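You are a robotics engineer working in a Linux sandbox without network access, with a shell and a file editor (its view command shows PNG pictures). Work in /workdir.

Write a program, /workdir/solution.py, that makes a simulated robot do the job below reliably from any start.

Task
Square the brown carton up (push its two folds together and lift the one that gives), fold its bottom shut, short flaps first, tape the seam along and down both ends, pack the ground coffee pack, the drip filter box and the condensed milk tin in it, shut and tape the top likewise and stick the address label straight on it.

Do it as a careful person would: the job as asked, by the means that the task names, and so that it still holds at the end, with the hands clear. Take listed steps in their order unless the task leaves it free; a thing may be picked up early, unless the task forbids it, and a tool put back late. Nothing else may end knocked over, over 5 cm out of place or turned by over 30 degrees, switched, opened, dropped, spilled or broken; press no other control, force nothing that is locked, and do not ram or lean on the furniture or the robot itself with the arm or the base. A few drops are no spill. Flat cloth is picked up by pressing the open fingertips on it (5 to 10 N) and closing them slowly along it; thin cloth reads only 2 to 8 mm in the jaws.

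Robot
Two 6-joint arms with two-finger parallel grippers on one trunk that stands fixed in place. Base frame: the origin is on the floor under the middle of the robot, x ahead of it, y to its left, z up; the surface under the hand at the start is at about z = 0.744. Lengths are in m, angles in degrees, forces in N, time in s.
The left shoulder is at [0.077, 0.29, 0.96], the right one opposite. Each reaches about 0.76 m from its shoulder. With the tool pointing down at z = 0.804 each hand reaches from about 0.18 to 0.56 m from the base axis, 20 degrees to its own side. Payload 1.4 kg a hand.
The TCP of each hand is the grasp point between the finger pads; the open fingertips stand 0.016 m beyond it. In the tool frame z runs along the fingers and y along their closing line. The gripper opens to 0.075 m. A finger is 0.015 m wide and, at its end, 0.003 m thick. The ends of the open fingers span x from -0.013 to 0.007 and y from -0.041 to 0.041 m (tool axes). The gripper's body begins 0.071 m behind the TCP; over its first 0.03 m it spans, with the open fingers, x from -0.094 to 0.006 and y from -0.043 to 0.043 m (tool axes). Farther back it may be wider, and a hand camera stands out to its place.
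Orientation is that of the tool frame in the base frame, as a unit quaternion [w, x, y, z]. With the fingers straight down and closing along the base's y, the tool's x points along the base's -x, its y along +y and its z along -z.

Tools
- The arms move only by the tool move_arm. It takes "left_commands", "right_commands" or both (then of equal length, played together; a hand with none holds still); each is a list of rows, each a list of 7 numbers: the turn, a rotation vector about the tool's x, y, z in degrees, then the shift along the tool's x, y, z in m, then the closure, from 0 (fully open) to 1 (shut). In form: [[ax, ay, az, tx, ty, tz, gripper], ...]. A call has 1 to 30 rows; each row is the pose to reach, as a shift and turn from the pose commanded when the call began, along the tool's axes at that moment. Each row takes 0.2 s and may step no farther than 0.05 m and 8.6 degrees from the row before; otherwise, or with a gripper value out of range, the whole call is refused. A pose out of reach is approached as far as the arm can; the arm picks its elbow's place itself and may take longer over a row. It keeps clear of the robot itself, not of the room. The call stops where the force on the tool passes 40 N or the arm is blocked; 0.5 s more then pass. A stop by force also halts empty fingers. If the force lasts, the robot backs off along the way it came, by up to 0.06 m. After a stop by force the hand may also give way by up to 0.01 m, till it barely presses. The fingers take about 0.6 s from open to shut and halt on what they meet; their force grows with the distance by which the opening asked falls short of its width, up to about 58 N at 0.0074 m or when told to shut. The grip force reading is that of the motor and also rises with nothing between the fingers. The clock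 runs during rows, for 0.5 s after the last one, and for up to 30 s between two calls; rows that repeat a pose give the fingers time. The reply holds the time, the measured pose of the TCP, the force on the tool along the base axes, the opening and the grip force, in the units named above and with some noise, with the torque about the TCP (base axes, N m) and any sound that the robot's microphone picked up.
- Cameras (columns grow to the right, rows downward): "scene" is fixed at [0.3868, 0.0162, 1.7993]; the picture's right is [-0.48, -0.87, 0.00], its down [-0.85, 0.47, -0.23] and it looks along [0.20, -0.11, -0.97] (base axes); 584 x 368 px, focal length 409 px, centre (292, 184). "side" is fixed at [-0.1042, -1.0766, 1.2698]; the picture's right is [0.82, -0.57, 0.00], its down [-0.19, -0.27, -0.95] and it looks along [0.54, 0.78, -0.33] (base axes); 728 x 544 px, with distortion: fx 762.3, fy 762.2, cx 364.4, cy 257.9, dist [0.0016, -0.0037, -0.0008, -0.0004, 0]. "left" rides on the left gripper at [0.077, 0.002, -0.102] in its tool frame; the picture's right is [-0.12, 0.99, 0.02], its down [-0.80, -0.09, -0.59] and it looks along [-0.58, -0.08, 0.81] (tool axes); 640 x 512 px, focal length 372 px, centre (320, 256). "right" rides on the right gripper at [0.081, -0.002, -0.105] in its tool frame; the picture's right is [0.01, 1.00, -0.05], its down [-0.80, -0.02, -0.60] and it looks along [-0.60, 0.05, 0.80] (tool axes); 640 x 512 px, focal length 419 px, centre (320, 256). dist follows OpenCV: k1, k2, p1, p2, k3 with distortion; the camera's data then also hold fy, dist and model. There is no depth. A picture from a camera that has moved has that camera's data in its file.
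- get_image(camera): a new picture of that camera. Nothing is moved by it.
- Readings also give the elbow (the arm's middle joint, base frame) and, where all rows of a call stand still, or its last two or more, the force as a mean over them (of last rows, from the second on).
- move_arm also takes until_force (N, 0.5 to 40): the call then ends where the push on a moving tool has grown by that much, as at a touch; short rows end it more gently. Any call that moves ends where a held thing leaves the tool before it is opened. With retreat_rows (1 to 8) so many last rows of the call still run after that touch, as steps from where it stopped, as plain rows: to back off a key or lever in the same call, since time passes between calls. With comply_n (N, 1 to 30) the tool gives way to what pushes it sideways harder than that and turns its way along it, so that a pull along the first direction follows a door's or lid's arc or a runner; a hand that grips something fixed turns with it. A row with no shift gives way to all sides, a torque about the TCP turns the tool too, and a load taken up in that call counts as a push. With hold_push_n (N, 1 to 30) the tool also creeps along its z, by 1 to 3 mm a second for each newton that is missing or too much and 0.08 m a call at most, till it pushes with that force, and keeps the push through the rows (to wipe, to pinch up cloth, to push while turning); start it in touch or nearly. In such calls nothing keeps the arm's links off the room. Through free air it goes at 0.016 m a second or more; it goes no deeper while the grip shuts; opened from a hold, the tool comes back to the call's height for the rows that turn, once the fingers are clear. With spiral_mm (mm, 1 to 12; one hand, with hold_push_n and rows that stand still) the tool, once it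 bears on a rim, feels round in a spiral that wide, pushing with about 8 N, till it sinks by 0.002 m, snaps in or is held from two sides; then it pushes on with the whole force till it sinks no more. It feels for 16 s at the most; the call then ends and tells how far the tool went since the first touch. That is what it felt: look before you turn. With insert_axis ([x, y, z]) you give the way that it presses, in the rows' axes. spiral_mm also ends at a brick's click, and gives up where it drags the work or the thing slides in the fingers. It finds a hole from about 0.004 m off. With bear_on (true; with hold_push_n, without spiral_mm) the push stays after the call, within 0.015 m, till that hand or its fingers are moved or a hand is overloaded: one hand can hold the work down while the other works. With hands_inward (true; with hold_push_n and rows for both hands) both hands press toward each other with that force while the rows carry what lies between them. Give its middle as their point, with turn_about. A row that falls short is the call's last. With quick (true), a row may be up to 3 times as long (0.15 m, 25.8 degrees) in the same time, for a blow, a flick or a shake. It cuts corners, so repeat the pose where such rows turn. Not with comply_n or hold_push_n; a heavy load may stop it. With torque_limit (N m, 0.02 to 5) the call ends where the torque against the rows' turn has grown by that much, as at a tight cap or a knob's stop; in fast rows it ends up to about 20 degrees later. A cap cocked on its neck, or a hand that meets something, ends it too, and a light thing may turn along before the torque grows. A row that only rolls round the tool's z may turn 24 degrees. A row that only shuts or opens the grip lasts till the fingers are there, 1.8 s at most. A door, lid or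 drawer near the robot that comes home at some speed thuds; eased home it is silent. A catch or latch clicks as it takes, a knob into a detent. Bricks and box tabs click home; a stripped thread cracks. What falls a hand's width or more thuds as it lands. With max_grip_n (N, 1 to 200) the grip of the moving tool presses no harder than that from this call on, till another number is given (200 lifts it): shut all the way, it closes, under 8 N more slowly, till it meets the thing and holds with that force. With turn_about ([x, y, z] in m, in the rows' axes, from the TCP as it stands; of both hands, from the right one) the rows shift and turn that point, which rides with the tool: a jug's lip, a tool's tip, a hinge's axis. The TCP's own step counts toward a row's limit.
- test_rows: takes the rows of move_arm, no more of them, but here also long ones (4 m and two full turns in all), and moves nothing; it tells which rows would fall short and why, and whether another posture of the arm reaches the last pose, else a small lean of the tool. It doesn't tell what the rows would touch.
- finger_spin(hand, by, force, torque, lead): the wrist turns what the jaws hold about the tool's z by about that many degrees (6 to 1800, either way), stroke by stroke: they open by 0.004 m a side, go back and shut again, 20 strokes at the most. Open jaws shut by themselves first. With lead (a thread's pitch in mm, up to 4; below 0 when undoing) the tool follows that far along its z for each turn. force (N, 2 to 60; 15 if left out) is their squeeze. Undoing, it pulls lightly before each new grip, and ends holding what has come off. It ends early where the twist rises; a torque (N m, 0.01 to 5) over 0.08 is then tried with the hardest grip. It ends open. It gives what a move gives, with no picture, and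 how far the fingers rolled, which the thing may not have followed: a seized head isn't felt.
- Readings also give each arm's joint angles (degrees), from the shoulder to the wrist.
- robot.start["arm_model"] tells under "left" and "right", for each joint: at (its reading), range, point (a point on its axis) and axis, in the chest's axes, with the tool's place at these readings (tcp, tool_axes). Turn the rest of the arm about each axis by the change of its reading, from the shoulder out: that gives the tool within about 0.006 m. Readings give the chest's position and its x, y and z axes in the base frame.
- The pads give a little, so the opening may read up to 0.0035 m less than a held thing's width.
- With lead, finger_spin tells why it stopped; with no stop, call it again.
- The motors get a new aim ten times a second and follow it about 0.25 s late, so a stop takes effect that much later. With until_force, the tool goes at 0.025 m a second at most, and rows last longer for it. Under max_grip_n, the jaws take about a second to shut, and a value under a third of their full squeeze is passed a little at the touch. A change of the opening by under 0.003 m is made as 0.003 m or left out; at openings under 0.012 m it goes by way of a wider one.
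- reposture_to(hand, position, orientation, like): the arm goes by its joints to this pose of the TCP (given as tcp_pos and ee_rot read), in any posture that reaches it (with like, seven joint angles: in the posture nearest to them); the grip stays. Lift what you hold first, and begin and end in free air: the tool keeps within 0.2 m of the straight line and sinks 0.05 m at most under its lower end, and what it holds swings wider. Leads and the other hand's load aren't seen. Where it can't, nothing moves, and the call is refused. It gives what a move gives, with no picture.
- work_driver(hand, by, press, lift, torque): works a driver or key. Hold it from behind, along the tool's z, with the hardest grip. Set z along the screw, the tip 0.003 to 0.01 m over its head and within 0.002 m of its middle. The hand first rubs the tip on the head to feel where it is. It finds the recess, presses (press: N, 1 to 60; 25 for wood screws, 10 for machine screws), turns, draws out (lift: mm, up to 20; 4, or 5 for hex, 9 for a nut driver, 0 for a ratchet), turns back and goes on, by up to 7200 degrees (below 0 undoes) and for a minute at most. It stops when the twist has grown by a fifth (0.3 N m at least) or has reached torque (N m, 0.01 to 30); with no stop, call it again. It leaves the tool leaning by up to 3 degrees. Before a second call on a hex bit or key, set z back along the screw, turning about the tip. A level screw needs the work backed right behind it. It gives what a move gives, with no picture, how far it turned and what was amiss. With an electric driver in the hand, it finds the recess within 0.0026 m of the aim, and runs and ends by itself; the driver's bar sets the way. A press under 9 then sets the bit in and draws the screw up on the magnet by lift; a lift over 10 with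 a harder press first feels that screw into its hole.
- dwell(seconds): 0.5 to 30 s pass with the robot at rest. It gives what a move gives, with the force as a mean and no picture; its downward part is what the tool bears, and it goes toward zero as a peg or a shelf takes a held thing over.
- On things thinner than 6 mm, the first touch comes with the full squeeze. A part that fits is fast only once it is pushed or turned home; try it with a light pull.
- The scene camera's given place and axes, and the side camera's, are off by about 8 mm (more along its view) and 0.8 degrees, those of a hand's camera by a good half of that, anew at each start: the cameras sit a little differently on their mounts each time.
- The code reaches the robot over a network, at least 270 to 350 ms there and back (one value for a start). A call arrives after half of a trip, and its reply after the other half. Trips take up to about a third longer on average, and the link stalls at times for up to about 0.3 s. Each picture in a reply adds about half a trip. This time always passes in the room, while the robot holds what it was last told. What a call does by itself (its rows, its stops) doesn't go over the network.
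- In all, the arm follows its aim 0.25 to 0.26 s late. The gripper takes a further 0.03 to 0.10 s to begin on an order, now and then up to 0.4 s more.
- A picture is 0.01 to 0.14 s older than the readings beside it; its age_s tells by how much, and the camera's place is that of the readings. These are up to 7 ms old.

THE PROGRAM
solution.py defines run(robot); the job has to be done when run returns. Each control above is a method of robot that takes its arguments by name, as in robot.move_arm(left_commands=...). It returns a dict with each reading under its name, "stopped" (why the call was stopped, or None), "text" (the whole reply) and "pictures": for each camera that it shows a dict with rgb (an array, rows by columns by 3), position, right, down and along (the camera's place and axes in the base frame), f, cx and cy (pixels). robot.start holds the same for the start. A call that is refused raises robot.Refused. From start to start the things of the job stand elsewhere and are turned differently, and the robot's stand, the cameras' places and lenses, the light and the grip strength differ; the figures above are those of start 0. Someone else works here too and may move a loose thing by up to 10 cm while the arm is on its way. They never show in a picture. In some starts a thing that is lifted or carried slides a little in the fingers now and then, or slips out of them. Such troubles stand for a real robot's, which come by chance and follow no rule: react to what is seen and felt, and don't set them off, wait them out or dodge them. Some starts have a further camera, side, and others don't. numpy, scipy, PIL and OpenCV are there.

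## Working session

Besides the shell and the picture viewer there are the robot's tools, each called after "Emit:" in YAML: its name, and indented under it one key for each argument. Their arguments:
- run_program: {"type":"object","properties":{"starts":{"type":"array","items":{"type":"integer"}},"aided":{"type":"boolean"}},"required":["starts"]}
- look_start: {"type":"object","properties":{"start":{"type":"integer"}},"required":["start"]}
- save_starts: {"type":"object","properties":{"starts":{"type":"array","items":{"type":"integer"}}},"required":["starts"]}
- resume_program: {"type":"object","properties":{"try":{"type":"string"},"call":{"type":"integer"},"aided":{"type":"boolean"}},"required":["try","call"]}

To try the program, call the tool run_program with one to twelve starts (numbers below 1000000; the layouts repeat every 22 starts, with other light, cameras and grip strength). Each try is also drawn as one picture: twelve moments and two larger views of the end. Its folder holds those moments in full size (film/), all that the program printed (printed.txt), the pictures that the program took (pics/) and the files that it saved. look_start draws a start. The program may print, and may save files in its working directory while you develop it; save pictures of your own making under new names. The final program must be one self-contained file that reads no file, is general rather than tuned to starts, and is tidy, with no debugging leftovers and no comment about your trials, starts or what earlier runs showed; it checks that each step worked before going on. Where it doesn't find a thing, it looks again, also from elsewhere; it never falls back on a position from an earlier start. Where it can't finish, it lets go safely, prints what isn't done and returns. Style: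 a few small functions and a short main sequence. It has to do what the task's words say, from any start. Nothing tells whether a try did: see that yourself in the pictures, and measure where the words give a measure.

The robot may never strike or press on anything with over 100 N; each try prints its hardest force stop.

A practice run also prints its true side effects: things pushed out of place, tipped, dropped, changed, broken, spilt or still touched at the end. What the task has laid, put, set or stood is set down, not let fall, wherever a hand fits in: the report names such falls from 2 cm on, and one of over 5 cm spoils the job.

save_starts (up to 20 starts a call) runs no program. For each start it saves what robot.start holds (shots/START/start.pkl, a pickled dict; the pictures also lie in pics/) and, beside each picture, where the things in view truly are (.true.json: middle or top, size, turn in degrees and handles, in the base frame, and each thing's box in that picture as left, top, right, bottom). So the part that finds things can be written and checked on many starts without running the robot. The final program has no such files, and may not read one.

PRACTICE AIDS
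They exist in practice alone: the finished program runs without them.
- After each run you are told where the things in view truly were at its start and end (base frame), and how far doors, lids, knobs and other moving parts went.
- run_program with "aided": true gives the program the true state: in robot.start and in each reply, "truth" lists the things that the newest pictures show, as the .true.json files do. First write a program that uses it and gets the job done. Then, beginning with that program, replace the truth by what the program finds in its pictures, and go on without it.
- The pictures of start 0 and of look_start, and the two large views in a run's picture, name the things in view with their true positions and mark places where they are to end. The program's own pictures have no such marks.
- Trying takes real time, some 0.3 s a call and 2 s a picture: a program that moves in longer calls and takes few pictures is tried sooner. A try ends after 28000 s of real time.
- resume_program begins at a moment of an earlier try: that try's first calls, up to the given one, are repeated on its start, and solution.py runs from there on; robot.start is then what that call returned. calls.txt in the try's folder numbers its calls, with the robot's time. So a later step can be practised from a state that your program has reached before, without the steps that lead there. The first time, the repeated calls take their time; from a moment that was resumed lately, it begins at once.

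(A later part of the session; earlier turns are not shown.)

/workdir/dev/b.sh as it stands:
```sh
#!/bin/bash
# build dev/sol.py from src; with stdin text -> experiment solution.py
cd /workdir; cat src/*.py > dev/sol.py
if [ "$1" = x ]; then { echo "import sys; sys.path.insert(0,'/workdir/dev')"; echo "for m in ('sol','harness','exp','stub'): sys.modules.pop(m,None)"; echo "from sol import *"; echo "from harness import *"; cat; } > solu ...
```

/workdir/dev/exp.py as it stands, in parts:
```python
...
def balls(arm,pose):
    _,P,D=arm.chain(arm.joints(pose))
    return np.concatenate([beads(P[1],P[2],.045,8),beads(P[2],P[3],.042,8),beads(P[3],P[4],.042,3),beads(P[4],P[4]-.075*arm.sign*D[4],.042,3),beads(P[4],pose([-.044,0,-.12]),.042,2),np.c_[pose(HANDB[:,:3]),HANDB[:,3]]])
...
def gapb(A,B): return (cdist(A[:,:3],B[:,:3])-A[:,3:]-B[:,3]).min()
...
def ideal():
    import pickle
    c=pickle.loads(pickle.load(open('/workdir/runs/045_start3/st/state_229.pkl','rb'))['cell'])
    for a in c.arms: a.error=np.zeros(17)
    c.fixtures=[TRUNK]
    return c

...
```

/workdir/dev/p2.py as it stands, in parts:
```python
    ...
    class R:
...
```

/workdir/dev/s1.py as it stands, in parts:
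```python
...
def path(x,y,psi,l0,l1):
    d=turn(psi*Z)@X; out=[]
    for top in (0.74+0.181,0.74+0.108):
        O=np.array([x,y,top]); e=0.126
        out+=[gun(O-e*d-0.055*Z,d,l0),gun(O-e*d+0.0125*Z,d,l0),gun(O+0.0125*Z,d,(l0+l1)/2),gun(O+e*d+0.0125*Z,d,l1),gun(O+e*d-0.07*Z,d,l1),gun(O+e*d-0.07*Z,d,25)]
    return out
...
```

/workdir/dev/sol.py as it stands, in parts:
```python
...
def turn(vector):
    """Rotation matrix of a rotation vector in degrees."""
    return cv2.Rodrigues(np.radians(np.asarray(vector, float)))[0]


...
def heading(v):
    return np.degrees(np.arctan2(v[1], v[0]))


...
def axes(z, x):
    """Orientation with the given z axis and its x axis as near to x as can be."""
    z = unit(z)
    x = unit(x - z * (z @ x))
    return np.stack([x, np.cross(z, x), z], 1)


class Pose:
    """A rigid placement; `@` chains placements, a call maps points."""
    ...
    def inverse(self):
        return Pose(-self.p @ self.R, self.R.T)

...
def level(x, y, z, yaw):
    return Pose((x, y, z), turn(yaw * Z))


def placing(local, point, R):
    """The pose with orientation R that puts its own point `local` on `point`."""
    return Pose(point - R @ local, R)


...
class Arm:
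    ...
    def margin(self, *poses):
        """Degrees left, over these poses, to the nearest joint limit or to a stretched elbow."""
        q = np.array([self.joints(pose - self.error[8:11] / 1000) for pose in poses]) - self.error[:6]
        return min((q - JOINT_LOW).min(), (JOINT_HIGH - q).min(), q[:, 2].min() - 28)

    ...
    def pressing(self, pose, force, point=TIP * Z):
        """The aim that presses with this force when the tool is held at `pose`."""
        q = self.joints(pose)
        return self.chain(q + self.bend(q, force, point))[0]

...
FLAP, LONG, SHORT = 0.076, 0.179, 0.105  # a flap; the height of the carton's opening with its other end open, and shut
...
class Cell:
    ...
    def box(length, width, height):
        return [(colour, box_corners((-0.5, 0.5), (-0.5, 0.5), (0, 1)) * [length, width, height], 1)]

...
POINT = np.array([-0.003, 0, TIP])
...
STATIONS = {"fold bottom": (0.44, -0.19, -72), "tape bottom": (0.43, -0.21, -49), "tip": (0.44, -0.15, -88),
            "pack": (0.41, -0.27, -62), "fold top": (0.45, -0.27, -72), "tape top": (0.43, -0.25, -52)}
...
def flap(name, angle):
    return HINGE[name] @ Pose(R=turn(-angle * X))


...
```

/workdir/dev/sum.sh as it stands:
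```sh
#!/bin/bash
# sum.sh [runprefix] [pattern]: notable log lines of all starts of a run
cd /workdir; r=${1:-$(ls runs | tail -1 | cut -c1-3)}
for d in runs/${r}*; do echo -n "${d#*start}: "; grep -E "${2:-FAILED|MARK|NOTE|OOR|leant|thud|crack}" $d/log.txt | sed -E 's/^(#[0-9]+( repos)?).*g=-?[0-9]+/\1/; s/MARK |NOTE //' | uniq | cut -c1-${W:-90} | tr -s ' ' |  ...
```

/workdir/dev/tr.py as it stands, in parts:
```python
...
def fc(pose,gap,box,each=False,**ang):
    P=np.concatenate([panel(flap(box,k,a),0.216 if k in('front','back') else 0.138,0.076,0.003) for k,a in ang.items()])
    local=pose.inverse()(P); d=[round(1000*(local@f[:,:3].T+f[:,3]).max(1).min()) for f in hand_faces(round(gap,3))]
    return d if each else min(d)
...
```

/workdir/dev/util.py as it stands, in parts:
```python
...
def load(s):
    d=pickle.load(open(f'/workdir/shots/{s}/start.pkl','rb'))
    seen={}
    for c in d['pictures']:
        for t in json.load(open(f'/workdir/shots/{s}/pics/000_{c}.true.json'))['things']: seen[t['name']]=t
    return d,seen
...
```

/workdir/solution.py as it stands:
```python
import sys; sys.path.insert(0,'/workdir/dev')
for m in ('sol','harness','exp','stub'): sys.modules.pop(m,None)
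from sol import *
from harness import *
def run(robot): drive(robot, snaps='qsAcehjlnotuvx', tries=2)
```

```bash
cd /workdir; cat dev/dry2.py; cat dev/exp.py; cat dev/lg.sh; cat dev/tr.py; cat dev/lk.py
```

```text
"""whole job on an ideal robot and world; prints the worst margins by step"""
from p2 import *
import sol; from exp import balls,gapb
REC=[]
def fmove(ways,speed=.18,spin=36,**o):
    import traceback
    fn=[f for f in traceback.extract_stack() if f.filename.endswith('sol.py') and f.name not in('go','fly','settle','lift')][-1]
    for row in plan_rows(ways,.18,36):
        for a in ways:
            a.aim,a.grip=row[a]; a.wanted=np.clip(a.solve(a.aim),JOINT_LOW,JOINT_HIGH); a.reading=a.command=a.chain(a.wanted)[0]; a.gap=.003 if fn.name=='pinch' else .055
        REC.append((f'{fn.name}:{fn.lineno}',{x:x.aim for x in a.pair},list(ways)))
    return 'rip'
sol.move=fmove; sol.expect_unmoved=lambda *a:None; sol.span=lambda c:.355; sol.Cell.look=lambda *a:None
W={}
sol.match=lambda pics,shape,g,*a:(g[0][0],(),W.get('q',1))
def fcarton(c,shape,*g):
    c.survey(c.carton.p)
    if W.pop('no',0): return False
    if g: c.carton=g[0]
    k=shape()[0][1]; c.things['carton']=Thing(c.carton@Pose((k.min(0)+k.max(0))/2),np.ptp(k,axis=0)); return True
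sol.find_carton=fcarton
def seen(c,k,f): c.survey(c.things[k].pose.p); return f(c.things[k])
sol.find_goods=lambda c,n:seen(c,n,lambda t:t); sol.find_gun=lambda c:seen(c,'gun',lambda t:t.pose@GUN.pose.inverse()); sol.find_label=lambda c:seen(c,'feeder',lambda t:t.pose@FEEDER.pose.inverse())
f=lambda p:I([*p.p[:2]*1000,heading(p.R[:,0])])
def wrapf(name,after):
    o=getattr(sol,name)
    def g(*a): r=o(*a); after(r,*a); return r
    g.__name__=name; setattr(sol,name,g)
OUT=[]
def a1(r,c,st): c.things['gun']=GUN.at(c.stations[st])
wrapf('bring_gun',a1)
def a2(r,c,n,w): W['shift']=r; OUT.append(n[:4]+(':NONE' if not r[0] else ':'+r[0].side[0]+f(r[2])))
wrapf('plan_shift',a2)
def a3(r,c,n,w):
    if r: c.things[n].pose=W['shift'][2]
wrapf('shift_goods',a3)
def a4(r,c,g): c.carton=g
wrapf('drag_flat',a4)
wrapf('plan_squaring',lambda r,c:OUT.append(f'flat {f(r[0])} m{r[1]:.2f}'))
wrapf('plan_gun_rest',lambda r,*a:OUT.append(f'rest {f(GUN.at(r[0]).pose)} m{r[1]:.2f}'))
wrapf('slide',lambda r,c,g,y,*a:y or OUT.append('slide '+f(g)))
sol.NOTE=lambda k,*a:OUT.append(f'{k} {a[-1]:.2f}') if k in('raising','label grip') and a[-1]<.3 else k=='STOPPED' and OUT.append(f'STOP {a}')
def worst(c):
    w={}
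    def up(k,v,lim,at):
        if v<lim: w[k]=min(w.get(k,(9e9,)),(round(v),at))
    for at,poses,moving in REC:
        B={a:balls(a,a.chain(np.clip(a.joints(p),JOINT_LOW,JOINT_HIGH))[0]) for a,p in poses.items()}
        up('arms',gapb(*B.values())*1000,-8,at)
        for a in moving:
            q=a.joints(poses[a]); m=np.minimum(q-JOINT_LOW,JOINT_HIGH-q); up(f'{a.side[0]}q{m.argmin()}',m.min(),-1,at)
            for k,t,lim in [('trunk',TRUNK,-14)]+[('leaf',t,-8) for t in c.fixtures[1:]]+[('feed',c.things['feeder'],-12)]: up(a.side[0]+k,(t.distances(B[a][8:-2,:3])-B[a][8:-2,3]).min()*1000,lim,at)
    REC.clear(); return ' '.join(f'{k}{v}@{at}' for k,(v,at) in w.items())
def go(s):
    c,T,pic=pickle.load(open('/workdir/dev/lay.pkl','rb'))[s]; OUT.clear(); t=time.time()
    for n,(_,step,*args) in list(zip(NAMES,sol.job()))[1:]:
      try:
        if n=='tube': W['no']=1; step(c,*args); c.carton=c.carton@Pose(-.04*X)@LYING
        elif n in('inverted','upright'): step(c,*args); c.carton=c.stations[args[0]]+args[1]*Z
        elif n=='lying': step(c); c.carton=c.stations['tip']@Pose(.024*Y)@LYING
        elif n=='label': W['q']=0; step(c); W['q']=1
        else: insist(step,c,*args)
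      except Failed as e: OUT.append(f'FAILED {e}')
      w=worst(c)
      if w: OUT.append(f'[{n}: {w}]')
    return f'{s} ({time.time()-t:.0f}s) '+'; '.join(OUT)
if __name__=='__main__':
    from multiprocessing import Pool
    for r in Pool(2).map(go,[int(x) for x in sys.argv[1:]] or list(pickle.load(open('/workdir/dev/lay.pkl','rb')))): print(r)
from sol import *
def grip(beta,u=-0.2,w=0,f=1): b=np.radians(beta); return Pose([u,0.032,w],axes([np.sin(b),0,-np.cos(b)],-f*X))
def gun(P,d,l): l=np.radians(l); u=-np.cos(l)*Z-np.sin(l)*d; v=-d*np.cos(l)+Z*np.sin(l); return Pose(P,np.stack([u,v,np.cross(u,v)],1))

HALF=np.array([0.1118,0.0505,0.0768]); FLAP=0.076
def resting(c,K,bottom=0.127):
    corners=box_corners((0,),(-bottom,0.127),(-HALF[2],HALF[2]))
    return K+(c.table-K(corners)[:,2].min())*Z
def clasp(arm,angle,lam=40,back=0.01):
    n=arm.sign*X; d=turn(-angle*X)@Y; l=np.radians(lam)
    return placing([-0.008,0,TIP],HALF[0]*n-back*d,axes(-n*np.cos(l)+d*np.sin(l),n))
def carry(c,K0,K1,bottom=0.127,F=7,log=print):
    path=[resting(c,K0.toward(K1,s),bottom)+min(s,1-s,0.1)*0.12*Z for s in np.linspace(0,1,11)]
    m,angle=max((min(a.margin(*[K@clasp(a,an) for K in path[::2]]) for a in c.arms),an) for an in range(-180,180,5))
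    log('carry',m,angle)
    at=lambda a,K,out=0:K@Pose(out*a.sign*X)@clasp(a,angle)
    move({a:[OPEN,*a.swing(a.solve(at(a,path[0],0.035)+0.1*Z))] for a in c.arms})
    move({a:[at(a,path[0],0.03),at(a,path[0],0.015)] for a in c.arms},speed=0.1)
    press=lambda a,K:a.pressing(at(a,K),-F*a.sign*K.R[:,0])
    move({a:[at(a,path[0]),press(a,path[0])] for a in c.arms},speed=0.03)
    move({a:[press(a,K) for K in path[1:]] for a in c.arms},speed=0.08,spin=20)
    move({a:[at(a,path[-1]),at(a,path[-1],0.03)] for a in c.arms},speed=0.04)
    move({a:[at(a,path[-1],0.04)+0.05*Z] for a in c.arms})
def tube_truth(p):
    T=p.T; f=np.array(T['brown carton']['centre']); b=np.array(T['brown carton back wall']['centre'])
    return (f+b)/2
def pinch(al,bend,f,x=0,depth=0.025):
    hinge=Pose([x,-0.0505,0.075],turn(bend*X))   # bend>0: inward ; f=+1 camera toward +x
    return hinge@Pose([0,-0.076+depth,0],axes(turn(-al*Z)@Y,f*X))

from scipy.spatial import ConvexHull
from functools import lru_cache
@lru_cache(None)
def hand_faces(gap): return [ConvexHull(s).equations for s in hand_solids(Pose(),gap)]
def clear0(arm,pose,gap,points,fingers=True):
    local=pose.inverse()(points)
    d=[(local@f[:,:3].T+f[:,3]).max(1).min() for f in hand_faces(gap)[0 if fingers else 2:]]
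    _,places,dirs=arm.chain(arm.joints(pose)); places[5]-=0.075*arm.sign*dirs[4]
    for a,b in zip(places[2:],places[3:]):
        t=np.clip((points-a)@(b-a)/((b-a)@(b-a)),0,1)
        d.append(np.linalg.norm(points-a-t[:,None]*(b-a),axis=1).min()-0.038)
    return min(d)
def panel(pose,w,h,step=0.012):
    u,v=np.meshgrid(np.linspace(-w/2,w/2,int(w/step)+2),np.linspace(0,h,int(abs(h)/step)+2))
    return pose(np.c_[u.ravel(),0*u.ravel(),v.ravel()])
# hinge frames in the box frame B (origin middle of opening at long hinge height): y inward, z up
HINGE={'front':level(0,-0.075,0,0),'right':level(0.11,0,-0.0035,90),'back':level(0,0.075,0,180),'left':level(-0.11,0,-0.0035,-90)}
def flap(B,name,a): return B@HINGE[name]@Pose(R=turn(-a*X))
def box_points(B,**angles):
    P=[panel(B@h,0.22 if k in('front','back') else 0.15,-0.17) for k,h in HINGE.items()]
    return np.concatenate(P+[panel(flap(B,k,a),0.216 if k in('front','back') else 0.144,0.076) for k,a in angles.items()])
def hand_points(arm,pose,gap):
    out=[]
    _,places,dirs=arm.chain(arm.joints(pose)); places[5]-=0.075*arm.sign*dirs[4]
    ball=0.038*np.array([unit(v) for v in box_corners(*[(-1,0,1)]*3) if v.any()])
    for a,b in zip(places[2:],places[3:]): out+=[x+ball for x in np.linspace(a,b,5)]
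    for s in hand_solids(pose,gap): out+=[s[:,None]*t+s[None]*(1-t) for t in (0.25,0.5)]
    return np.concatenate([o.reshape(-1,3) for o in out])

def beads(a,b,r,n): return np.c_[np.linspace(a,b,n),np.full(n,r)]
HANDB=np.array([[.088,0,-.117,.022],[.04,0,-.125,.012],[-.044,0,-.085,.05],[-.03,0,-.045,.035],[-.012,0,-.015,.02],[-.003,0,.008,.01]])
def balls(arm,pose):
    _,P,D=arm.chain(arm.joints(pose))
    return np.concatenate([beads(P[1],P[2],.045,8),beads(P[2],P[3],.042,8),beads(P[3],P[4],.042,3),beads(P[4],P[4]-.075*arm.sign*D[4],.042,3),beads(P[4],pose([-.044,0,-.12]),.042,2),np.c_[pose(HANDB[:,:3]),HANDB[:,3]]])
GUNB=np.r_[beads([-.29,.032,0],[-.17,.032,0],.02,5),[[-.105,.059,0,.056],[-.04,.015,0,.03],[0,0,0,.02]]]
def gunballs(G): return np.c_[G(GUNB[:,:3]),GUNB[:,3]]
from scipy.spatial.distance import cdist
def gapb(A,B): return (cdist(A[:,:3],B[:,:3])-A[:,3:]-B[:,3]).min()
def mg(arm,*poses):
    q=np.array([arm.joints(p) for p in poses]); return min((q-JOINT_LOW).min(),(JOINT_HIGH-q).min())
def ideal():
    import pickle
    c=pickle.loads(pickle.load(open('/workdir/runs/045_start3/st/state_229.pkl','rb'))['cell'])
    for a in c.arms: a.error=np.zeros(17)
    c.fixtures=[TRUNK]
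    return c

POINT=np.array([-0.003,0,TIP])
def tipat(point,R): return placing(POINT,point,R)
def rest(c,box,depth): return box+(c.table-box(box_corners((0,),(-.077,.077),(-depth,FLAP)))[:,2].min())*Z
def true_box(p,c,depth=None):
    T=p.T; t=T['brown carton']; yaw=wrap(t['yaw']+70,180)-70; m=level(*t['centre'],yaw)([0,0.075*(0 if not depth else 1 if depth>.15 else -1),0])
    if depth: return level(m[0],m[1],c.table+depth,yaw)
    return level(m[0],m[1],c.table+.077,yaw)@Pose([0,-.0505,0],turn(90*X))
def stand_up(c,box,goal,depth,p=None):
    L=c.left
    def held(b,bend): return b@HINGE['back']@Pose([0.01,0,0.051],turn(bend*X)@axes([-0.78,0,-1],X))
    P=held(box,18)
    path=[held(rest(c,box.toward(goal,s),depth)+min(s,0.2)*0.1*Z,18*(1-s)) for s in np.linspace(0.1,1,10)]
    if p: print([round(L.margin(x)) for x in [P@Pose(-0.05*Z),P]+path])
    L.fly(P@Pose(-0.06*Z)+0.06*Z,OPEN,P@Pose(-0.06*Z)); L.go(P,SHUT,SHUT,speed=0.08,max_grip_n=30)
    L.go(*path,speed=0.1,spin=25); L.go(held(goal,0),speed=0.04)
def tg(arm,*poses): return min(min(TRUNK.distance(b[None,:3])-b[3] for b in balls(arm,p)[8:]) for p in poses)
def true_gun(p,c): t=p.T['red tape gun']; return level(*t['centre'][:2],c.table+.029,t['yaw'])@Pose([.141,-.05,0])
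def rep(p,c):
    from harness import I
    G=c.right.pose@c.held.inverse(); g=p.T['red tape gun']; B=c.carton
    return f"roller {I(B.inverse()(G.p)*1000)} axis {I(G.R[:,2]@B.R*57)} lean {np.degrees(np.arctan2(*(G.R[:,0]@B.R*[1,0,-1])[::2])):.0f} gun err {I((g['centre']-G([-0.141,0.05,0]))@B.R*1000)}"
#!/bin/bash
# lg.sh run [from-pattern] [n]: compact log
cd /workdir; awk -v p="${2:-.}" '$0~p{f=1} f' runs/$1*/log.txt | grep -v ' repos ' | grep -vE '^#[0-9]+ (l [12][0-9][0-9],[0-9]+,1[01][0-9][0-9] [^|]*\| )?r [12][0-9][0-9],-[0-9]+,1[01][0-9][0-9] [^ ]* [^ ]* g=75$' | sed 's/heard: //; s/; the comm.*//' | cut -c1-${W:-170} | head -${3:-90}
# tr.py run pat : fingertips in the true carton frame
from exp import *
from p1 import *
from exp import flap
def fc(pose,gap,box,each=False,**ang):
    P=np.concatenate([panel(flap(box,k,a),0.216 if k in('front','back') else 0.138,0.076,0.003) for k,a in ang.items()])
    local=pose.inverse()(P); d=[round(1000*(local@f[:,:3].T+f[:,3]).max(1).min()) for f in hand_faces(round(gap,3))]
    return d if each else min(d)
if __name__=='__main__':
  run=glob.glob(f'/workdir/runs/{sys.argv[1]}*')[0]; g=pickle.load(open(run+'/st/state_end.pkl','rb'))['gauge']; print('gauge',I(g*1000))
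  for f in sorted(glob.glob(f'{run}/{sys.argv[2]}_s[ic]*.pkl')):
    pic,c,T=loadpic(f); t=T['brown carton']; up=t['centre'][2]<.84; e='top' if up else 'bottom'
    box=true_box(p=type('P',(),dict(T=T)),c=c,depth=SHORT if up else LONG)+g*[1,1,0]
    A={k:T.get(f'brown carton {k if not up else dict(front="back",back="front").get(k,k)} {e} flap',{}).get('now',0) for k in HINGE}
    print(f[-14:-4],'box off',I(c.carton.inverse()(box.p)*1000),I(A.values()))
    for a in c.arms:
        if np.linalg.norm(a.pose.p-box.p)<.16: print('   ',a.side[0],*[I(box.inverse()(a.pose(POINT+s*(a.gap/2+.002)*Y))*1000) for s in ((1,-1) if a.gap>.02 else (0,))],{k[0]:(min(d),int(np.argmin(d))) for k in A for d in [fc(a.pose,a.gap,box,1,**{k:A[k]})] if min(d)<12})
# lk.py W colour:run/pat ... : pictures over their likeness maps
from p1 import *
W=int(sys.argv[1]); cols=[]
for a in sys.argv[2:]:
    col,pat=a.split(':')
    for f in sorted(glob.glob(f'/workdir/runs/{pat}*.pkl')):
        pic,c,T=loadpic(f); l=likeness(pic,col); H=W*4//5
        im=cv2.imread(f[:-4]+'.png'); cv2.putText(im,f.split('start')[-1][:-4],(3,24),0,0.9,(0,255,255),2)
        cols.append(np.vstack([cv2.resize(x,(W,H),interpolation=cv2.INTER_AREA) for x in (im,np.uint8(l*127+128)[...,None].repeat(3,2))]))
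n=1900//W; cols+=[0*cols[0]]*(-len(cols)%n if len(cols)>n else 0)
cv2.imwrite('/workdir/pics/m.png',np.vstack([np.hstack(cols[i:i+n]) for i in range(0,len(cols),n)]))
```

```bash
cd /workdir; W=70 dev/sum.sh 072; ls runs | tail -12
```

```text
0: cal 49;seen 77;cleared 97;room 120; span 0.347;tube 147; raising 0.759;inverted 162;shut_bottom 212;bottom 254;lying 272; raising 1;upright 287;coffee 328;drip 372;tin 414;shut_top 462;#495 the left upper arm leant on something, up to 11 N;#496 repos the left upper arm leant on something, up to 9 N;#497 the left upper arm leant on something, up to 5 N;#498 the left upper arm leant on something, up to 5 N;#499 the left upper arm leant on something, up to 6 N;#500 the left upper arm leant on something, up to 6 N;#501 the left upper arm leant on something, up to 6 N;#502 the left upper arm leant on something, up to 6 N;#503 the left upper arm leant on something, up to 9 N heard: thud; STOPPED shut_and_tape the carton does not look as it should;FAILED the carton does not look as it should;end 510;
1: cal 48;seen 76;cleared 133;room 146; span 0.367; span 0.352;tube 191; raising 0.371;inverted 206; STOPPED shut_and_tape the fingers missed the flap;shut_bottom 286;bottom 329;lying 347; raising 1;upright 362;coffee 404;drip 446;tin 486;shut_top 536;top 578; label grip -1 0.6;label 614;way 618;home 636;end 636;
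11: cal 49;seen 77;cleared 117;#122 right OOR: row 15 (row 15: the arm would meet the other arm; shor; STOPPED drag_flat a pose was out of reach;#129 right OOR: row 15 (row 15: the arm would meet the other arm; shor; STOPPED drag_flat a pose was out of reach;#136 right OOR: row 15 (row 15: the arm would meet the other arm; shor; STOPPED drag_flat a pose was out of reach;#143 right OOR: row 15 (row 15: the arm would meet the other arm; shor; STOPPED drag_flat a pose was out of reach;#150 right OOR: row 15 (row 15: the arm would meet the other arm; shor; STOPPED drag_flat a pose was out of reach;#157 right OOR: row 15 (row 15: the arm would meet the other arm; shor; STOPPED drag_flat a pose was out of reach;#164 right OOR: row 15 (row 15: the arm would meet the other arm; shor; STOPPED drag_flat a pose was out of reach;FAILED a pose was out of reach;end 166;
12: cal 48;seen 76; STOPPED clear_away it has been moved;FAILED it has been moved;end 188;
3: cal 48;FAILED the condensed milk tin was not found;end 88;
4: cal 48;seen 76;cleared 114;#123 right OOR: row 11 (row 11: the arm would meet the robot's body; s; STOPPED drag_flat a pose was out of reach;#124 right OOR: row 4 (row 4: the arm would meet the robot's body; sho;#126 right OOR: row 4 (row 4: the arm would meet the robot's body; sho;#128 right OOR: row 13 (row 13: joint 4 at its end (1 is at the should; STOPPED drag_flat a pose was out of reach;#138 right OOR: row 6 (row 6: the arm would meet the robot's body; sho; STOPPED drag_flat a pose was out of reach;#139 right OOR: row 4 (row 4: the arm would meet the robot's body; sho;#141 right OOR: row 4 (row 4: the arm would meet the robot's body; sho;#143 right OOR: row 13 (row 13: joint 4 at its end (1 is at the should; STOPPED drag_flat a pose was out of reach;#153 right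 OOR: row 6 (row 6: the arm would meet the robot's body; sho; STOPPED drag_flat a pose was out of reach;#154 right OOR: row 4 (row 4: the arm would meet the robot's body; sho;#156 right OOR: row 4 (row 4: the arm would meet the robot's body; sho;room 161; span 0.351;tube 189; raising 0.092;inverted 204; STOPPED shut_and_tape the fingers missed the flap;shut_bottom 259;bottom 304;lying 321; raising 1;upright 336;coffee 358;drip 400;tin 440;shut_top 490;top 536; label grip -1 0.6; STOPPED stick_label the carton does not look as it should;FAILED the carton does not look as it should;end 592;
5: cal 48;seen 76;cleared 117;room 131; span 0.351;tube 159; raising 0.319;inverted 174; STOPPED shut_and_tape the fingers missed the flap;FAILED the fingers missed the flap;end 234;
8: cal 49;seen 77;cleared 117;room 131; span 0.369; span 0.353;tube 178; raising 0.219; STOPPED stand_up the carton does not look as it should;inverted 201;shut_bottom 250;bottom 296;lying 312; raising 1;upright 327;coffee 367;drip 408;tin 450;shut_top 498;top 542; label grip -1 0.6;label 579;way 583;home 604;end 604;
068_start42
069_start42
070_start42
071_start42
072_start0
072_start1
072_start11
072_start12
072_start3
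072_start4
072_start5
072_start8
```

```bash
cd /workdir/dev; cat p1.py p2.py | head -60; cat > /tmp/a.py <<'E'
import sys; sys.path.insert(0,'/workdir/dev')
from p2 import *
L=pickle.load(open('/workdir/dev/lay.pkl','rb'))
f=lambda p:I([*p.p[:2]*1000,heading(p.R[:,0])])
for s in sorted(L,key=lambda s:s%22):
    c,T,pic=L[s]
    print(s%22,s,'carton',f(c.carton),'edge',f(c.edge),' '.join(k.split()[-1]+' '+f(t.pose) for k,t in c.things.items() if k!='carton'),'leaf',[f(t.pose) for t in c.fixtures[1:]])
E
./b.sh; python3 /tmp/a.py
```

```text
import sys; sys.path.insert(0,'/workdir/dev')
from sol import *; from util import *; from harness import *
def pics(run,pat):
    fs=sorted(glob.glob(f'/workdir/runs/{run}/{pat}.pkl')); out=[loadpic(f) for f in fs]; c,T=out[-1][1:]
    return [o[0] for o in out],[f[:-4].split('_')[-1] for f in fs],c,T
def draw(pic,items):
    im=np.uint8(pic.rgb.clip(0,255))[...,::-1].copy()
    for pose,parts in items:
        for _,co,_ in parts: cv2.polylines(im,[np.int32(cv2.convexHull(np.float32(pic.project(pose(co))))*16)],True,(0,255,0),1,cv2.LINE_AA,4)
    return im
if __name__=='__main__':
  for s in (0,1,5,13):
    P,cams,c,T=pics(f'060_start{s}','*_s_*'); off=c.carton.p-flat_truth(T)[0]
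    tone={k:tone_of([p for p,n in zip(P,cams) if n==k],c.carton) for k in cams}
    for p,n in zip(P,cams): p.shades-=tone[n]
    items=[]; t0=time.time()
    for n,col,form in (('ground coffee pack','brown',(.115,.053,.047)),('drip filter box','yellow',(.06,.06,.064)),('condensed milk tin','blue',(.057,.057,.057)),('red tape gun','red',()),('address label','white',(0,))):
        V=P[:3] if col!='red' else [P[0],P[3],P[4]]
        sh={'red':gun_shape,'white':label_shape}.get(col) or goods_shape(col)
        if col=='red': G=[g@Pose((.105,-.059,-.027)) for g in spots(V,col,c.table+.056,lambda g:g[...,1]<0,range(0,360,15))]
        elif col=='white': G=spots(V,col,c.table+.075,lambda g:(g[...,1]>-.2)&(g[...,0]<.73),range(-150,-20,30))
        else: G=[g-.03*Z for g in spots(V,col,c.table+.03,lambda g:(g[...,1]>-.15)&(g[...,0]<.7),range(0,180,30))]
        pose,f,q=match(V,sh,G,form,.008); t=T[n]; items.append((pose,sh(*f)))
        ce=lambda pose:I(((pose([-.141,.05,0]) if col=='red' else pose.p)-t['centre']-off)[:2]*1000)+'/'+I([wrap(heading(pose.R[:,0])-t['yaw'],90)])
        single=[match([v],lambda:sh(*f),[pose]) for v in V]
        print(s,n[:6],ce(pose),'size',I(f*1000),'true',I(np.array(t['size'])*1000),f'q={q:.2f}','|',*[f'{ce(x[0])}({x[2]:.1f})' for x in single])
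    print('t',time.time()-t0)
    if s==13: cv2.imwrite('/workdir/pics/m.png',np.hstack([cv2.resize(draw(P[0],items),(812,512)),draw(P[1],items),draw(P[2],items)]))
from p1 import *
import warnings; warnings.simplefilter('ignore')
def layout(s):
    d,T=load(s)
    class R:
        start=d
        def get_image(s,camera): return {'pictures':{camera:d['pictures'][camera]}}
    c=Cell(R()); o,yaw=flat_truth(T); c.carton=level(*o,yaw); c.table=o[2]
    c.tones[None]=tone_of([c.look()],c.carton); pic=c.look(); c.survey=lambda p:[pic]*3
    c.things['carton']=FLAT.at(c.carton); map_table(c); c.survey=lambda p:[pic]
    return c,T,pic
def top(c,pic,things=(),cols=None):
    g=ground_grid(c.table,.004); im=np.uint8(np.nan_to_num(pic.sample(pic.rgb,g)).clip(0,255))[...,::-1].copy()
    im[c.room(g)<.003,2]=255; im[c.room(g)<.003,1]//=2; im[np.abs(c.inboard(g))<.003]=(0,255,255)
    for i,t in enumerate(things): cv2.polylines(im,[cv2.convexHull(np.int32((t.foot()-g[0,0])[:,1::-1]/.004))],True,cols[i] if cols else (0,255,0),1)
    return im[::-1,::-1][25:215,15:340].copy()
def sheet(ims,n=6):
    ims=ims+[0*ims[0]]*(-len(ims)%n); cv2.imwrite('/workdir/pics/m.png',np.vstack([np.hstack(ims[i:i+n]) for i in range(0,len(ims),n)]))
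if __name__=='__main__':
  ims=[]
  for s in list(range(22))+[25,27]:
    c,T,pic=layout(s)
    for f in (find_gun,find_label):
        try: f(c)
        except Failed as e: print(s,e)
    ims.append(top(c,pic,c.things.values())); cv2.putText(ims[-1],str(s),(3,185),0,0.7,(0,255,0),2)
  sheet(ims)
0 0 carton 498,-149,-62 edge 329,-195,-6 gun 554,-547,41 feeder 718,-43,-94 pack 534,162,108 box 427,89,64 tin 558,266,41 leaf ['865,-263,-9']
1 1 carton 448,-157,-88 edge 326,-226,-3 gun 533,-531,19 feeder 693,97,-125 pack 430,86,98 box 548,171,-4 tin 511,23,31 leaf ['850,-253,-2']
2 2 carton 448,-55,-82 edge 288,-136,2 gun 498,-419,41 feeder 599,145,-108 pack 337,252,87 box 431,115,166 tin 484,276,-2 leaf ['825,-177,-3']
3 3 carton 367,-88,-82 edge 282,-171,5 gun 507,-443,-31 feeder 628,237,-55 pack 316,264,109 box 315,137,155 tin 389,292,82 leaf ['787,-111,-5']
4 4 carton 411,-112,-91 edge 245,-181,-2 gun 447,-504,-26 feeder 592,116,-91 pack 315,152,126 box 450,58,60 tin 533,260,9 leaf ['793,-191,-2']
5 5 carton 428,-252,-116 edge 200,-162,-39 gun 197,-504,-13 feeder 713,-136,-132 pack 430,-27,1 box 597,46,80 tin 491,91,-1 leaf ['623,-451,-43']
6 6 carton 421,-54,-111 edge 239,-117,-3 gun 424,-463,34 feeder 588,142,-93 pack 381,255,44 box 425,117,63 tin 477,223,2 leaf ['782,-170,-3']
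7 7 carton 491,-150,-97 edge 352,-216,-4 gun 650,-470,9 feeder 687,178,-97 pack 477,108,92 box 529,210,-1 tin 620,33,15 leaf ['812,-137,-15']
8 8 carton 485,-215,-44 edge 335,-253,-4 gun 660,-493,-6 feeder 610,51,-123 pack 440,190,105 box 451,7,122 tin 563,238,98 leaf ['853,-143,2']
9 9 carton 437,-159,-31 edge 277,-178,-5 gun 480,-452,-50 feeder 648,95,-79 pack 401,115,49 box 530,238,103 tin 657,288,85 leaf ['817,-192,-9']
10 10 carton 412,42,-72 edge 261,-39,3 gun 478,-335,-6 feeder 577,286,-88 pack 293,346,103 box 360,195,6 tin 413,411,157 leaf ['813,-3,3']
11 11 carton 462,-166,-5 edge 313,-153,-5 gun 525,-482,-41 feeder 702,154,-81 pack 503,188,-3 box 482,70,163 tin 468,323,13 leaf ['796,-296,-11']
12 12 carton 477,-158,-129 edge 248,-59,-41 gun 221,-467,17 feeder 672,-40,-118 pack 604,88,24 box 520,5,162 tin 440,49,156 leaf ['561,-463,-41']
13 13 carton 310,-189,-116 edge 158,-164,-38 gun 158,-570,-57 feeder 647,-160,-129 pack 378,-26,114 box 653,64,115 tin 474,71,4 leaf ['515,-518,-39']
14 14 carton 466,-175,-98 edge 321,-236,-6 gun 586,-524,-32 feeder 717,78,-97 pack 465,115,82 box 552,45,97 tin 571,241,14 leaf ['872,-218,-3']
15 15 carton 485,-69,-56 edge 308,-123,-2 gun 496,-410,-34 feeder 694,177,-94 pack 434,159,132 box 502,351,45 tin 559,237,10 leaf ['813,-173,-7']
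16 16 carton 430,-95,-78 edge 336,-171,1 gun 623,-459,9 feeder 674,125,-115 pack 417,284,84 box 516,225,118 tin 451,78,-7 leaf ['886,-81,3']
17 17 carton 474,-106,-97 edge 277,-158,-7 gun 453,-523,17 feeder 649,85,-97 pack 372,136,79 box 532,81,-3 tin 466,257,79 leaf ['823,-239,-7']
18 18 carton 447,-117,-81 edge 303,-186,-2 gun 488,-520,42 feeder 678,114,-96 pack 476,260,144 box 448,129,3 tin 597,224,7 leaf ['730,-208,-13']
19 19 carton 458,-46,-13 edge 312,-74,3 gun 548,-374,-2 feeder 657,208,-119 pack 406,276,150 box 530,223,98 tin 371,128,19 leaf ['859,-130,6']
20 20 carton 420,-28,-67 edge 271,-119,7 gun 534,-406,72 feeder 600,276,-79 pack 283,222,91 box 406,216,89 tin 389,417,42 leaf ['767,-10,11']
21 21 carton 475,-59,-31 edge 315,-103,1 gun 514,-436,33 feeder 658,152,-87 pack 402,213,76 box 531,166,110 tin 489,326,59 leaf ['860,-162,2']
```

```bash
cd /workdir; dev/lg.sh 072_start11 'MARK cleared' 8; echo; dev/lg.sh 072_start4 'MARK cleared' 30;  echo; dev/lg.sh 072_start0 'MARK cleared' 22
```

```text
MARK cleared 117
  SEEN carton 464,-172 -5 0 q=0.98 err 3,-1,-57/0 [456,-176,734 yaw -5 tilt 0] lw=2
#122 l 378,-158,898 d=-2,0,112/3 F=-3,7,-1 g=75 | r 620,-190,912 d=-13,0,123/3 F=-5,-2,0 g=75 right OOR: row 15 (row 15: the arm would meet the other arm; short by 0.017 
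  NOTE STOPPED drag_flat a pose was out of reach
#123 r 599,-198,1068 d=3,-3,-1/1 F=3,1,0 g=75
#124 l 370,-142,1057 d=5,-1,-1/2 F=0,-1,-2 g=75
  SEEN carton 463,-172 -5 0 q=0.98 err 2,-1,-57/0 [456,-176,734 yaw -5 tilt 0] lw=2
#129 l 381,-156,894 d=2,2,108/4 F=-4,5,-2 g=75 | r 626,-192,907 d=-5,-2,119/3 F=-9,-1,-2 g=75 right OOR: row 15 (row 15: the arm would meet the other arm; short by 0.01 m

MARK cleared 114
  SEEN carton 410,-112 -90 0 q=0.98 err 2,1,-57/1 [413,-104,744 yaw -91 tilt 0] lw=2
#119 l 397,-22,795 d=-6,3,0/2 F=-1,0,3 g=0 | r 393,-295,796 d=-7,-3,-2/2 F=0,0,2 g=0
  CLOSE 0,-14 0 q=0.98
#122 l 400,-24,763 d=8,-8,10/3 F=0,0,20 g=0 | r 394,-294,768 d=8,-2,7/2 F=-5,0,27 g=0
#123 l 412,-38,764 d=4,0,8/1 F=-4,6,14 g=0 | r 334,-291,769 d=54,-4,11/10 F=6,-2,8 g=0 right OOR: row 11 (row 11: the arm would meet the robot's body; short by 0.005 m an
  NOTE STOPPED drag_flat a pose was out of reach
#124 r 332,-318,774 d=16,-27,-154/8 F=3,-10,14 g=74 right OOR: row 4 (row 4: the arm would meet the robot's body; short by 0.021 m and 1.0 degrees)
#125 l 403,-29,916 d=4,-4,-9/2 F=0,0,-1 g=75
#126 r 324,-305,769 d=11,7,-164/5 F=2,-5,18 g=74 right OOR: row 4 (row 4: the arm would meet the robot's body; short by 0.024 m and 2.0 degrees)
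#127 l 392,-18,1079 d=6,-6,-7/2 F=-3,3,-4 g=75
#128 l 186,171,1079 d=1,1,0/2 F=2,1,2 g=75 | r 198,-242,1073 d=13,-6,1/7 F=-1,0,-2 g=75 right OOR: row 13 (row 13: joint 4 at its end (1 is at the shoulder); short by 0.0
  NOTE STOPPED drag_flat a pose was out of reach
  SEEN carton 399,-105 -106 0 q=0.97 err 0,3,-57/1 [401,-98,744 yaw -107 tilt 0] lw=2
#133 l 413,-13,793 d=-1,9,-2/1 F=0,0,2 g=0 | r 324,-279,796 d=-15,-1,-2/3 F=0,1,1 g=0
  CLOSE -1,1 1 q=0.98
#137 l 411,-18,763 d=9,-7,10/3 F=0,1,19 g=0 | r 332,-280,767 d=6,-1,5/2 F=-5,-2,27 g=0
#138 l 410,-22,763 d=7,16,8/3 F=-2,10,20 g=0 | r 329,-282,768 d=47,9,10/8 F=3,2,13 g=0 right OOR: row 6 (row 6: the arm would meet the robot's body; short by 0.005 m and 
  NOTE STOPPED drag_flat a pose was out of reach
#139 r 327,-274,771 d=16,9,-158/3 F=2,4,7 g=75 right OOR: row 4 (row 4: the arm would meet the robot's body; short by 0.021 m and 1.0 degrees)
#140 l 401,-18,913 d=4,-6,-12/3 F=0,-1,-2 g=75
#141 r 320,-282,769 d=11,-4,-162/3 F=5,0,4 g=75 right OOR: row 4 (row 4: the arm would meet the robot's body; short by 0.024 m and 1.0 degrees)
#142 l 394,-1,1080 d=10,1,-6/3 F=-5,2,-3 g=75
#143 l 190,177,1069 d=7,4,-9/5 F=0,-1,2 g=75 | r 194,-230,1074 d=12,2,2/5 F=0,-1,-2 g=75 right OOR: row 13 (row 13: joint 4 at its end (1 is at the shoulder); short by 0.
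  NOTE STOPPED drag_flat a pose was out of reach
  SEEN carton 390,-129 -105 0 q=0.98 err 1,2,-57/1 [393,-122,744 yaw -106 tilt 0] lw=2
#148 l 391,-43,791 d=-13,1,-4/2 F=0,-1,1 g=0 | r 314,-307,795 d=-21,-5,-3/3 F=0,1,2 g=0
  CLOSE -2,-3 1 q=0.98
#152 l 400,-44,763 d=7,-10,11/3 F=-4,4,17 g=0 | r 327,-304,766 d=5,-2,4/1 F=-6,-1,30 g=0
#153 l 404,-42,764 d=-3,-15,11/3 F=-5,-2,15 g=0 | r 326,-301,769 d=39,-18,10/8 F=2,-4,14 g=0 right OOR: row 6 (row 6: the arm would meet the robot's body; short by 0.007 

MARK cleared 97
  SEEN carton 497,-148 -62 0 q=0.97 err 0,1,-56/1 [490,-149,745 yaw -63 tilt 0] lw=2
#102 l 451,-68,796 d=-1,3,0/1 F=0,1,1 g=0 | r 567,-309,800 d=-6,-3,0/1 F=-1,0,1 g=0
  CLOSE 1,-1 0 q=0.97
#104 l 450,-67,762 d=9,-7,9/3 F=1,0,13 g=0 | r 568,-309,768 d=11,-3,12/3 F=0,0,18 g=0
#105 l 417,-79,762 d=22,-13,11/6 F=5,0,12 g=0 | r 366,-340,770 d=42,-8,10/10 F=6,0,8 g=0
#106 l 429,-78,917 d=6,-2,0/2 F=-6,4,-2 g=0 | r 364,-336,921 d=7,-2,1/2 F=1,1,-2 g=0
  SEEN carton 409,-172 -95 0 q=0.98 err -1,2,-56/1 [402,-174,745 yaw -96 tilt 0] lw=2
#111 l 405,-82,796 d=-5,4,0/1 F=0,1,1 g=0 | r 378,-351,799 d=-7,-1,0/2 F=0,0,1 g=0
  CLOSE -1,-3 0 q=0.98
#114 l 406,-84,762 d=7,-10,8/3 F=-3,4,13 g=0 | r 379,-351,769 d=7,-4,6/2 F=-6,2,27 g=0
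#115 l 426,-74,763 d=7,-15,9/4 F=-1,-2,7 g=0 | r 366,-337,771 d=39,-12,10/10 F=4,-4,10 g=0
#116 l 425,-81,917 d=2,-6,0/2 F=-4,4,-2 g=0 | r 363,-336,922 d=6,-3,3/2 F=1,0,-2 g=0
  SEEN carton 414,-164 -101 0 q=0.98 err -1,2,-56/2 [407,-166,745 yaw -103 tilt 0] lw=2
MARK room 120
  SEEN carton 359,-196 -100 3 q=0.47 err 40,71,-5/3 [407,-166,745 yaw -103 tilt 0] lw=2
  SEEN carton 414,-163 -101 0 q=0.98 err -2,2,-56/2 [407,-166,745 yaw -103 tilt 0] lw=2
#129 l 435,-35,789 d=-2,0,1/1 F=-4,2,1 g=0 | r 353,-439,788 d=-2,4,0/1 F=0,0,2 g=0
  CLOSE 0,-1 1 q=0.98
#131 l 436,-32,752 d=2,-12,15/4 F=1,1,16 g=0 | r 354,-443,757 d=-1,4,5/2 F=-1,1,11 g=0
#132 r 361,-409,762 d=0,0,-2/0 F=2,-4,-2 g=0
#133 l 433,-37,754 d=6,18,7/3 F=0,19,16 g=0 | r 361,-400,764 d=-1,-44,-22/14 F=-3,-23,5 g=0
```

```bash
cd /workdir/dev; cat > /tmp/a.py <<'E'
import sys; sys.path.insert(0,'/workdir/dev')
from tr import *
import sol
from exp import ideal,balls,gapb
c=ideal(); L,R=c.arms
for st,depth in (("fold bottom",LONG),("fold top",SHORT)):
  x,y,yaw=STATIONS[st]; box=level(x,y,.744+depth,yaw)
  steady = box @ Pose((0.03, -0.075, 0.055), axes(-0.12 * X - Z, -X))
  for k,ly,rl in ((1.1,0,0),(1.1,.4,0),(1.1,.6,0),(1.1,.8,0),(1.4,.6,0),(1.4,.8,0),(1.1,.6,20),(1.1,.6,-20),(0.8,.6,0)):
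    tilt=axes(k*X-Z-ly*Y,-Z)@turn(rl*Z); out=[]
    for ang in (0,25,50,85):
        face=box@sol.flap('left',ang); P=placing(POINT,face((0.058,-0.003,0.06-ang/4400)),box.R@tilt)
        out.append(f"{ang}: f{fc(P,0,box,front=0)} b{fc(P,0,box,back=0)} l{min(fc(P,0,box,1,left=ang)[2:])} m{L.margin(L.pressing(P,6*face.R[:,1])):.0f} a{gapb(balls(L,P),balls(R,steady))*1000:.0f}")
    print(st[5:],k,ly,rl,' | '.join(out), I(box.inverse()(P(POINT))*1000))
E
python3 /tmp/a.py; cd ..; dev/lg.sh 072_start5 'MARK inverted' 24; cd dev; python3 tr.py 072_start5 '1[89]*_[Ac]'; python3 tr.py 072_start0 '1[789]*_[Ac]'
```

```text
bottom 1.1 0 0 0: f9 b83 l78 m67 a49 | 25: f2 b83 l83 m63 a30 | 50: f-6 b83 l83 m62 a24 | 85: f-12 b83 l62 m65 a32 -70,-58,3
bottom 1.1 0.4 0 0: f8 b77 l51 m53 a53 | 25: f7 b69 l56 m55 a34 | 50: f4 b64 l54 m54 a30 | 85: f-1 b62 l39 m57 a43 -70,-58,3
bottom 1.1 0.6 0 0: f8 b69 l41 m46 a56 | 25: f7 b58 l46 m47 a38 | 50: f5 b51 l45 m49 a33 | 85: f2 b48 l36 m50 a47 -70,-58,3
bottom 1.1 0.8 0 0: f9 b61 l33 m39 a58 | 25: f8 b47 l38 m41 a41 | 50: f7 b38 l37 m42 a38 | 85: f6 b35 l34 m43 a51 -70,-58,3
bottom 1.4 0.6 0 0: f9 b74 l46 m46 a66 | 25: f8 b65 l52 m47 a48 | 50: f6 b59 l45 m49 a43 | 85: f3 b57 l33 m49 a57 -70,-58,3
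bottom 1.4 0.8 0 0: f9 b68 l39 m39 a68 | 25: f8 b56 l44 m41 a50 | 50: f7 b49 l39 m43 a46 | 85: f7 b46 l31 m44 a60 -70,-58,3
bottom 1.1 0.6 20 0: f8 b54 l39 m46 a60 | 25: f2 b49 l42 m48 a42 | 50: f-2 b43 l48 m49 a37 | 85: f-6 b38 l42 m50 a50 -70,-58,3
bottom 1.1 0.6 -20 0: f13 b69 l41 m45 a56 | 25: f13 b61 l45 m45 a40 | 50: f13 b52 l46 m44 a37 | 85: f13 b44 l29 m48 a50 -70,-58,3
bottom 0.8 0.6 0 0: f8 b59 l35 m33 a43 | 25: f6 b45 l38 m30 a25 | 50: f4 b36 l42 m29 a21 | 85: f1 b33 l41 m34 a35 -70,-58,3
top 1.1 0 0 0: f9 b83 l78 m58 a49 | 25: f2 b83 l83 m51 a30 | 50: f-6 b83 l83 m48 a24 | 85: f-12 b83 l62 m49 a30 -70,-58,3
top 1.1 0.4 0 0: f8 b77 l51 m50 a53 | 25: f7 b69 l56 m43 a34 | 50: f4 b64 l54 m40 a30 | 85: f-1 b62 l39 m41 a43 -70,-58,3
top 1.1 0.6 0 0: f8 b69 l41 m45 a56 | 25: f7 b58 l46 m38 a38 | 50: f5 b51 l45 m34 a33 | 85: f2 b48 l36 m35 a47 -70,-58,3
top 1.1 0.8 0 0: f9 b61 l33 m39 a58 | 25: f8 b47 l38 m31 a41 | 50: f7 b38 l37 m26 a38 | 85: f6 b35 l34 m28 a51 -70,-58,3
top 1.4 0.6 0 0: f9 b74 l46 m50 a66 | 25: f8 b65 l52 m51 a48 | 50: f6 b59 l45 m48 a43 | 85: f3 b57 l33 m49 a57 -70,-58,3
top 1.4 0.8 0 0: f9 b68 l39 m44 a68 | 25: f8 b56 l44 m46 a50 | 50: f7 b49 l39 m43 a46 | 85: f7 b46 l31 m44 a60 -70,-58,3
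top 1.1 0.6 20 0: f8 b54 l39 m50 a60 | 25: f2 b49 l42 m44 a42 | 50: f-2 b43 l48 m40 a37 | 85: f-6 b38 l42 m41 a50 -70,-58,3
top 1.1 0.6 -20 0: f13 b69 l41 m41 a56 | 25: f13 b61 l45 m33 a40 | 50: f13 b52 l46 m28 a37 | 85: f13 b44 l29 m29 a50 -70,-58,3
top 0.8 0.6 0 0: f8 b59 l35 m25 a43 | 25: f6 b45 l38 m12 a25 | 50: f4 b36 l42 m3 a21 | 85: f1 b33 l41 m7 a35 -70,-58,3
MARK inverted 174
  SEEN carton 434,-176 -72 1 q=0.92 err 3,6,3/0 [361,-207,874 yaw -72 tilt 90] ftf=1 ltf=1 lw=79
#179 r 447,-351,1047 d=4,-2,0/1 F=-6,2,-4 g=0
#180 l 321,-81,1034 d=-2,-1,-2/1 F=-3,3,-2 g=75
#181 l 340,-133,978 d=-1,0,-2/1 F=0,2,0 g=3
#182 l 347,-146,978 d=0,1,-1/1 F=-4,5,0 g=3
#183 l 346,-146,979 d=-3,8,-8/3 F=0,1,2 g=3 | r 416,-280,978 d=4,-2,2/1 F=5,-4,5 g=0
   A [370,-219,874 yaw -71 tilt 90] ftf=1 ltf=1 lw=87 rbf=43
#185 l 348,-145,978 d=1,1,-2/1 F=1,-2,3 g=3 | r 433,-327,993 d=1,-3,0/0 F=-4,2,-2 g=0
#186 l 348,-145,978 d=1,2,-3/1 F=-1,0,4 g=3 | r 441,-260,938 d=-5,9,5/3 F=-1,3,5 g=0
   A [370,-220,874 yaw -71 tilt 90] ftf=1 lw=87 rbf=88
#188 r 468,-286,1046 d=6,-2,-1/2 F=-3,1,-2 g=0
#189 l 352,-44,1031 d=1,2,-2/1 F=3,-2,1 g=0
#190 r 378,-242,1030 d=-1,-1,0/1 F=3,-1,3 g=53
#191 r 381,-241,979 d=2,0,-1/1 F=4,-2,5 g=3
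#192 l 374,-105,968 d=1,11,-4/3 F=-5,10,2 g=0 | r 378,-241,979 d=3,-8,-3/2 F=5,-3,6 g=3
   A [373,-220,874 yaw -73 tilt 90] bbf=-4 lbf=25 ltf=1 lw=83 rbf=44
#194 l 363,-74,989 d=1,0,-1/0 F=2,-4,1 g=0 | r 380,-242,979 d=1,-1,-1/1 F=-1,-1,1 g=3
#195 l 409,-92,922 d=6,9,4/3 F=-5,12,13 g=0 | r 381,-245,979 d=3,-6,-1/2 F=-1,-6,1 g=3
   A [376,-224,875 yaw -75 tilt 90] bbf=-9 lbf=8 ltf=1 lw=78 rbf=45
#197 r 379,-243,1036 d=0,-3,1/0 F=-1,1,-2 g=75
#198 r 440,-218,1035 d=-1,0,1/1 F=-4,0,-3 g=75
#199 r 429,-194,923 d=-2,-1,0/1 F=-1,0,1 g=75
   c [375,-243,874 yaw -76 tilt 90] bbf=-2 lbf=8 ltf=1 lw=84 rbf=44
gauge -5,9,-2
184_A_side box off -6,-3,0 0,43,-1,0
    l -53,-72,45 {'f': (-3, 1), 'l': (11, 0)}
    r 77,-41,41 {'f': (7, 0), 'r': (1, 0)}
187_A_side box off -5,-3,0 0,88,-1,0
    l -54,-69,44 {'f': (-5, 1), 'l': (10, 0)}
    r 65,-11,1 {'r': (-1, 1)}
193_A_side box off 0,-2,0 0,44,-4,25
    l -86,-38,34 {'l': (-3, 0)}
    r 33,-74,38 {'f': (-1, 1), 'r': (1, 0)}
196_A_side box off 7,0,0 0,45,-9,8
    l -96,-5,-12 {'l': (-9, 1)}
    r 33,-73,38 {'f': (-2, 1), 'r': (1, 0)}
gauge 6,1,-2
173_A_side box off -3,-1,0 0,44,-1,0
    l -54,-74,46 {'f': (-1, 1), 'l': (11, 0)}
    r 74,-42,40 {'f': (5, 1), 'r': (1, 0)}
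176_A_side box off -2,-4,0 0,89,-1,0
    l -56,-70,45 {'f': (-4, 1), 'l': (9, 0)}
    r 64,-8,0 {'r': (-1, 1)}
182_A_side box off -1,-1,0 0,46,-1,35
    l -71,-42,48 {'l': (-2, 0)}
    r 32,-74,38 {'f': (-1, 1), 'r': (1, 0)}
185_A_side box off 0,0,0 0,46,-1,79
    l -62,-4,6 {'l': (-2, 0)}
    r 34,-73,38 {'f': (-1, 1), 'r': (0, 0)}
189_c_side box off 0,-1,0 0,89,-1,90
    l -71,-6,-2 {'l': (-2, 0)}
    r -53,-12,4 19,0,-26 {'f': (4, 4), 'r': (-7, 1), 'l': (2, 0)}
```

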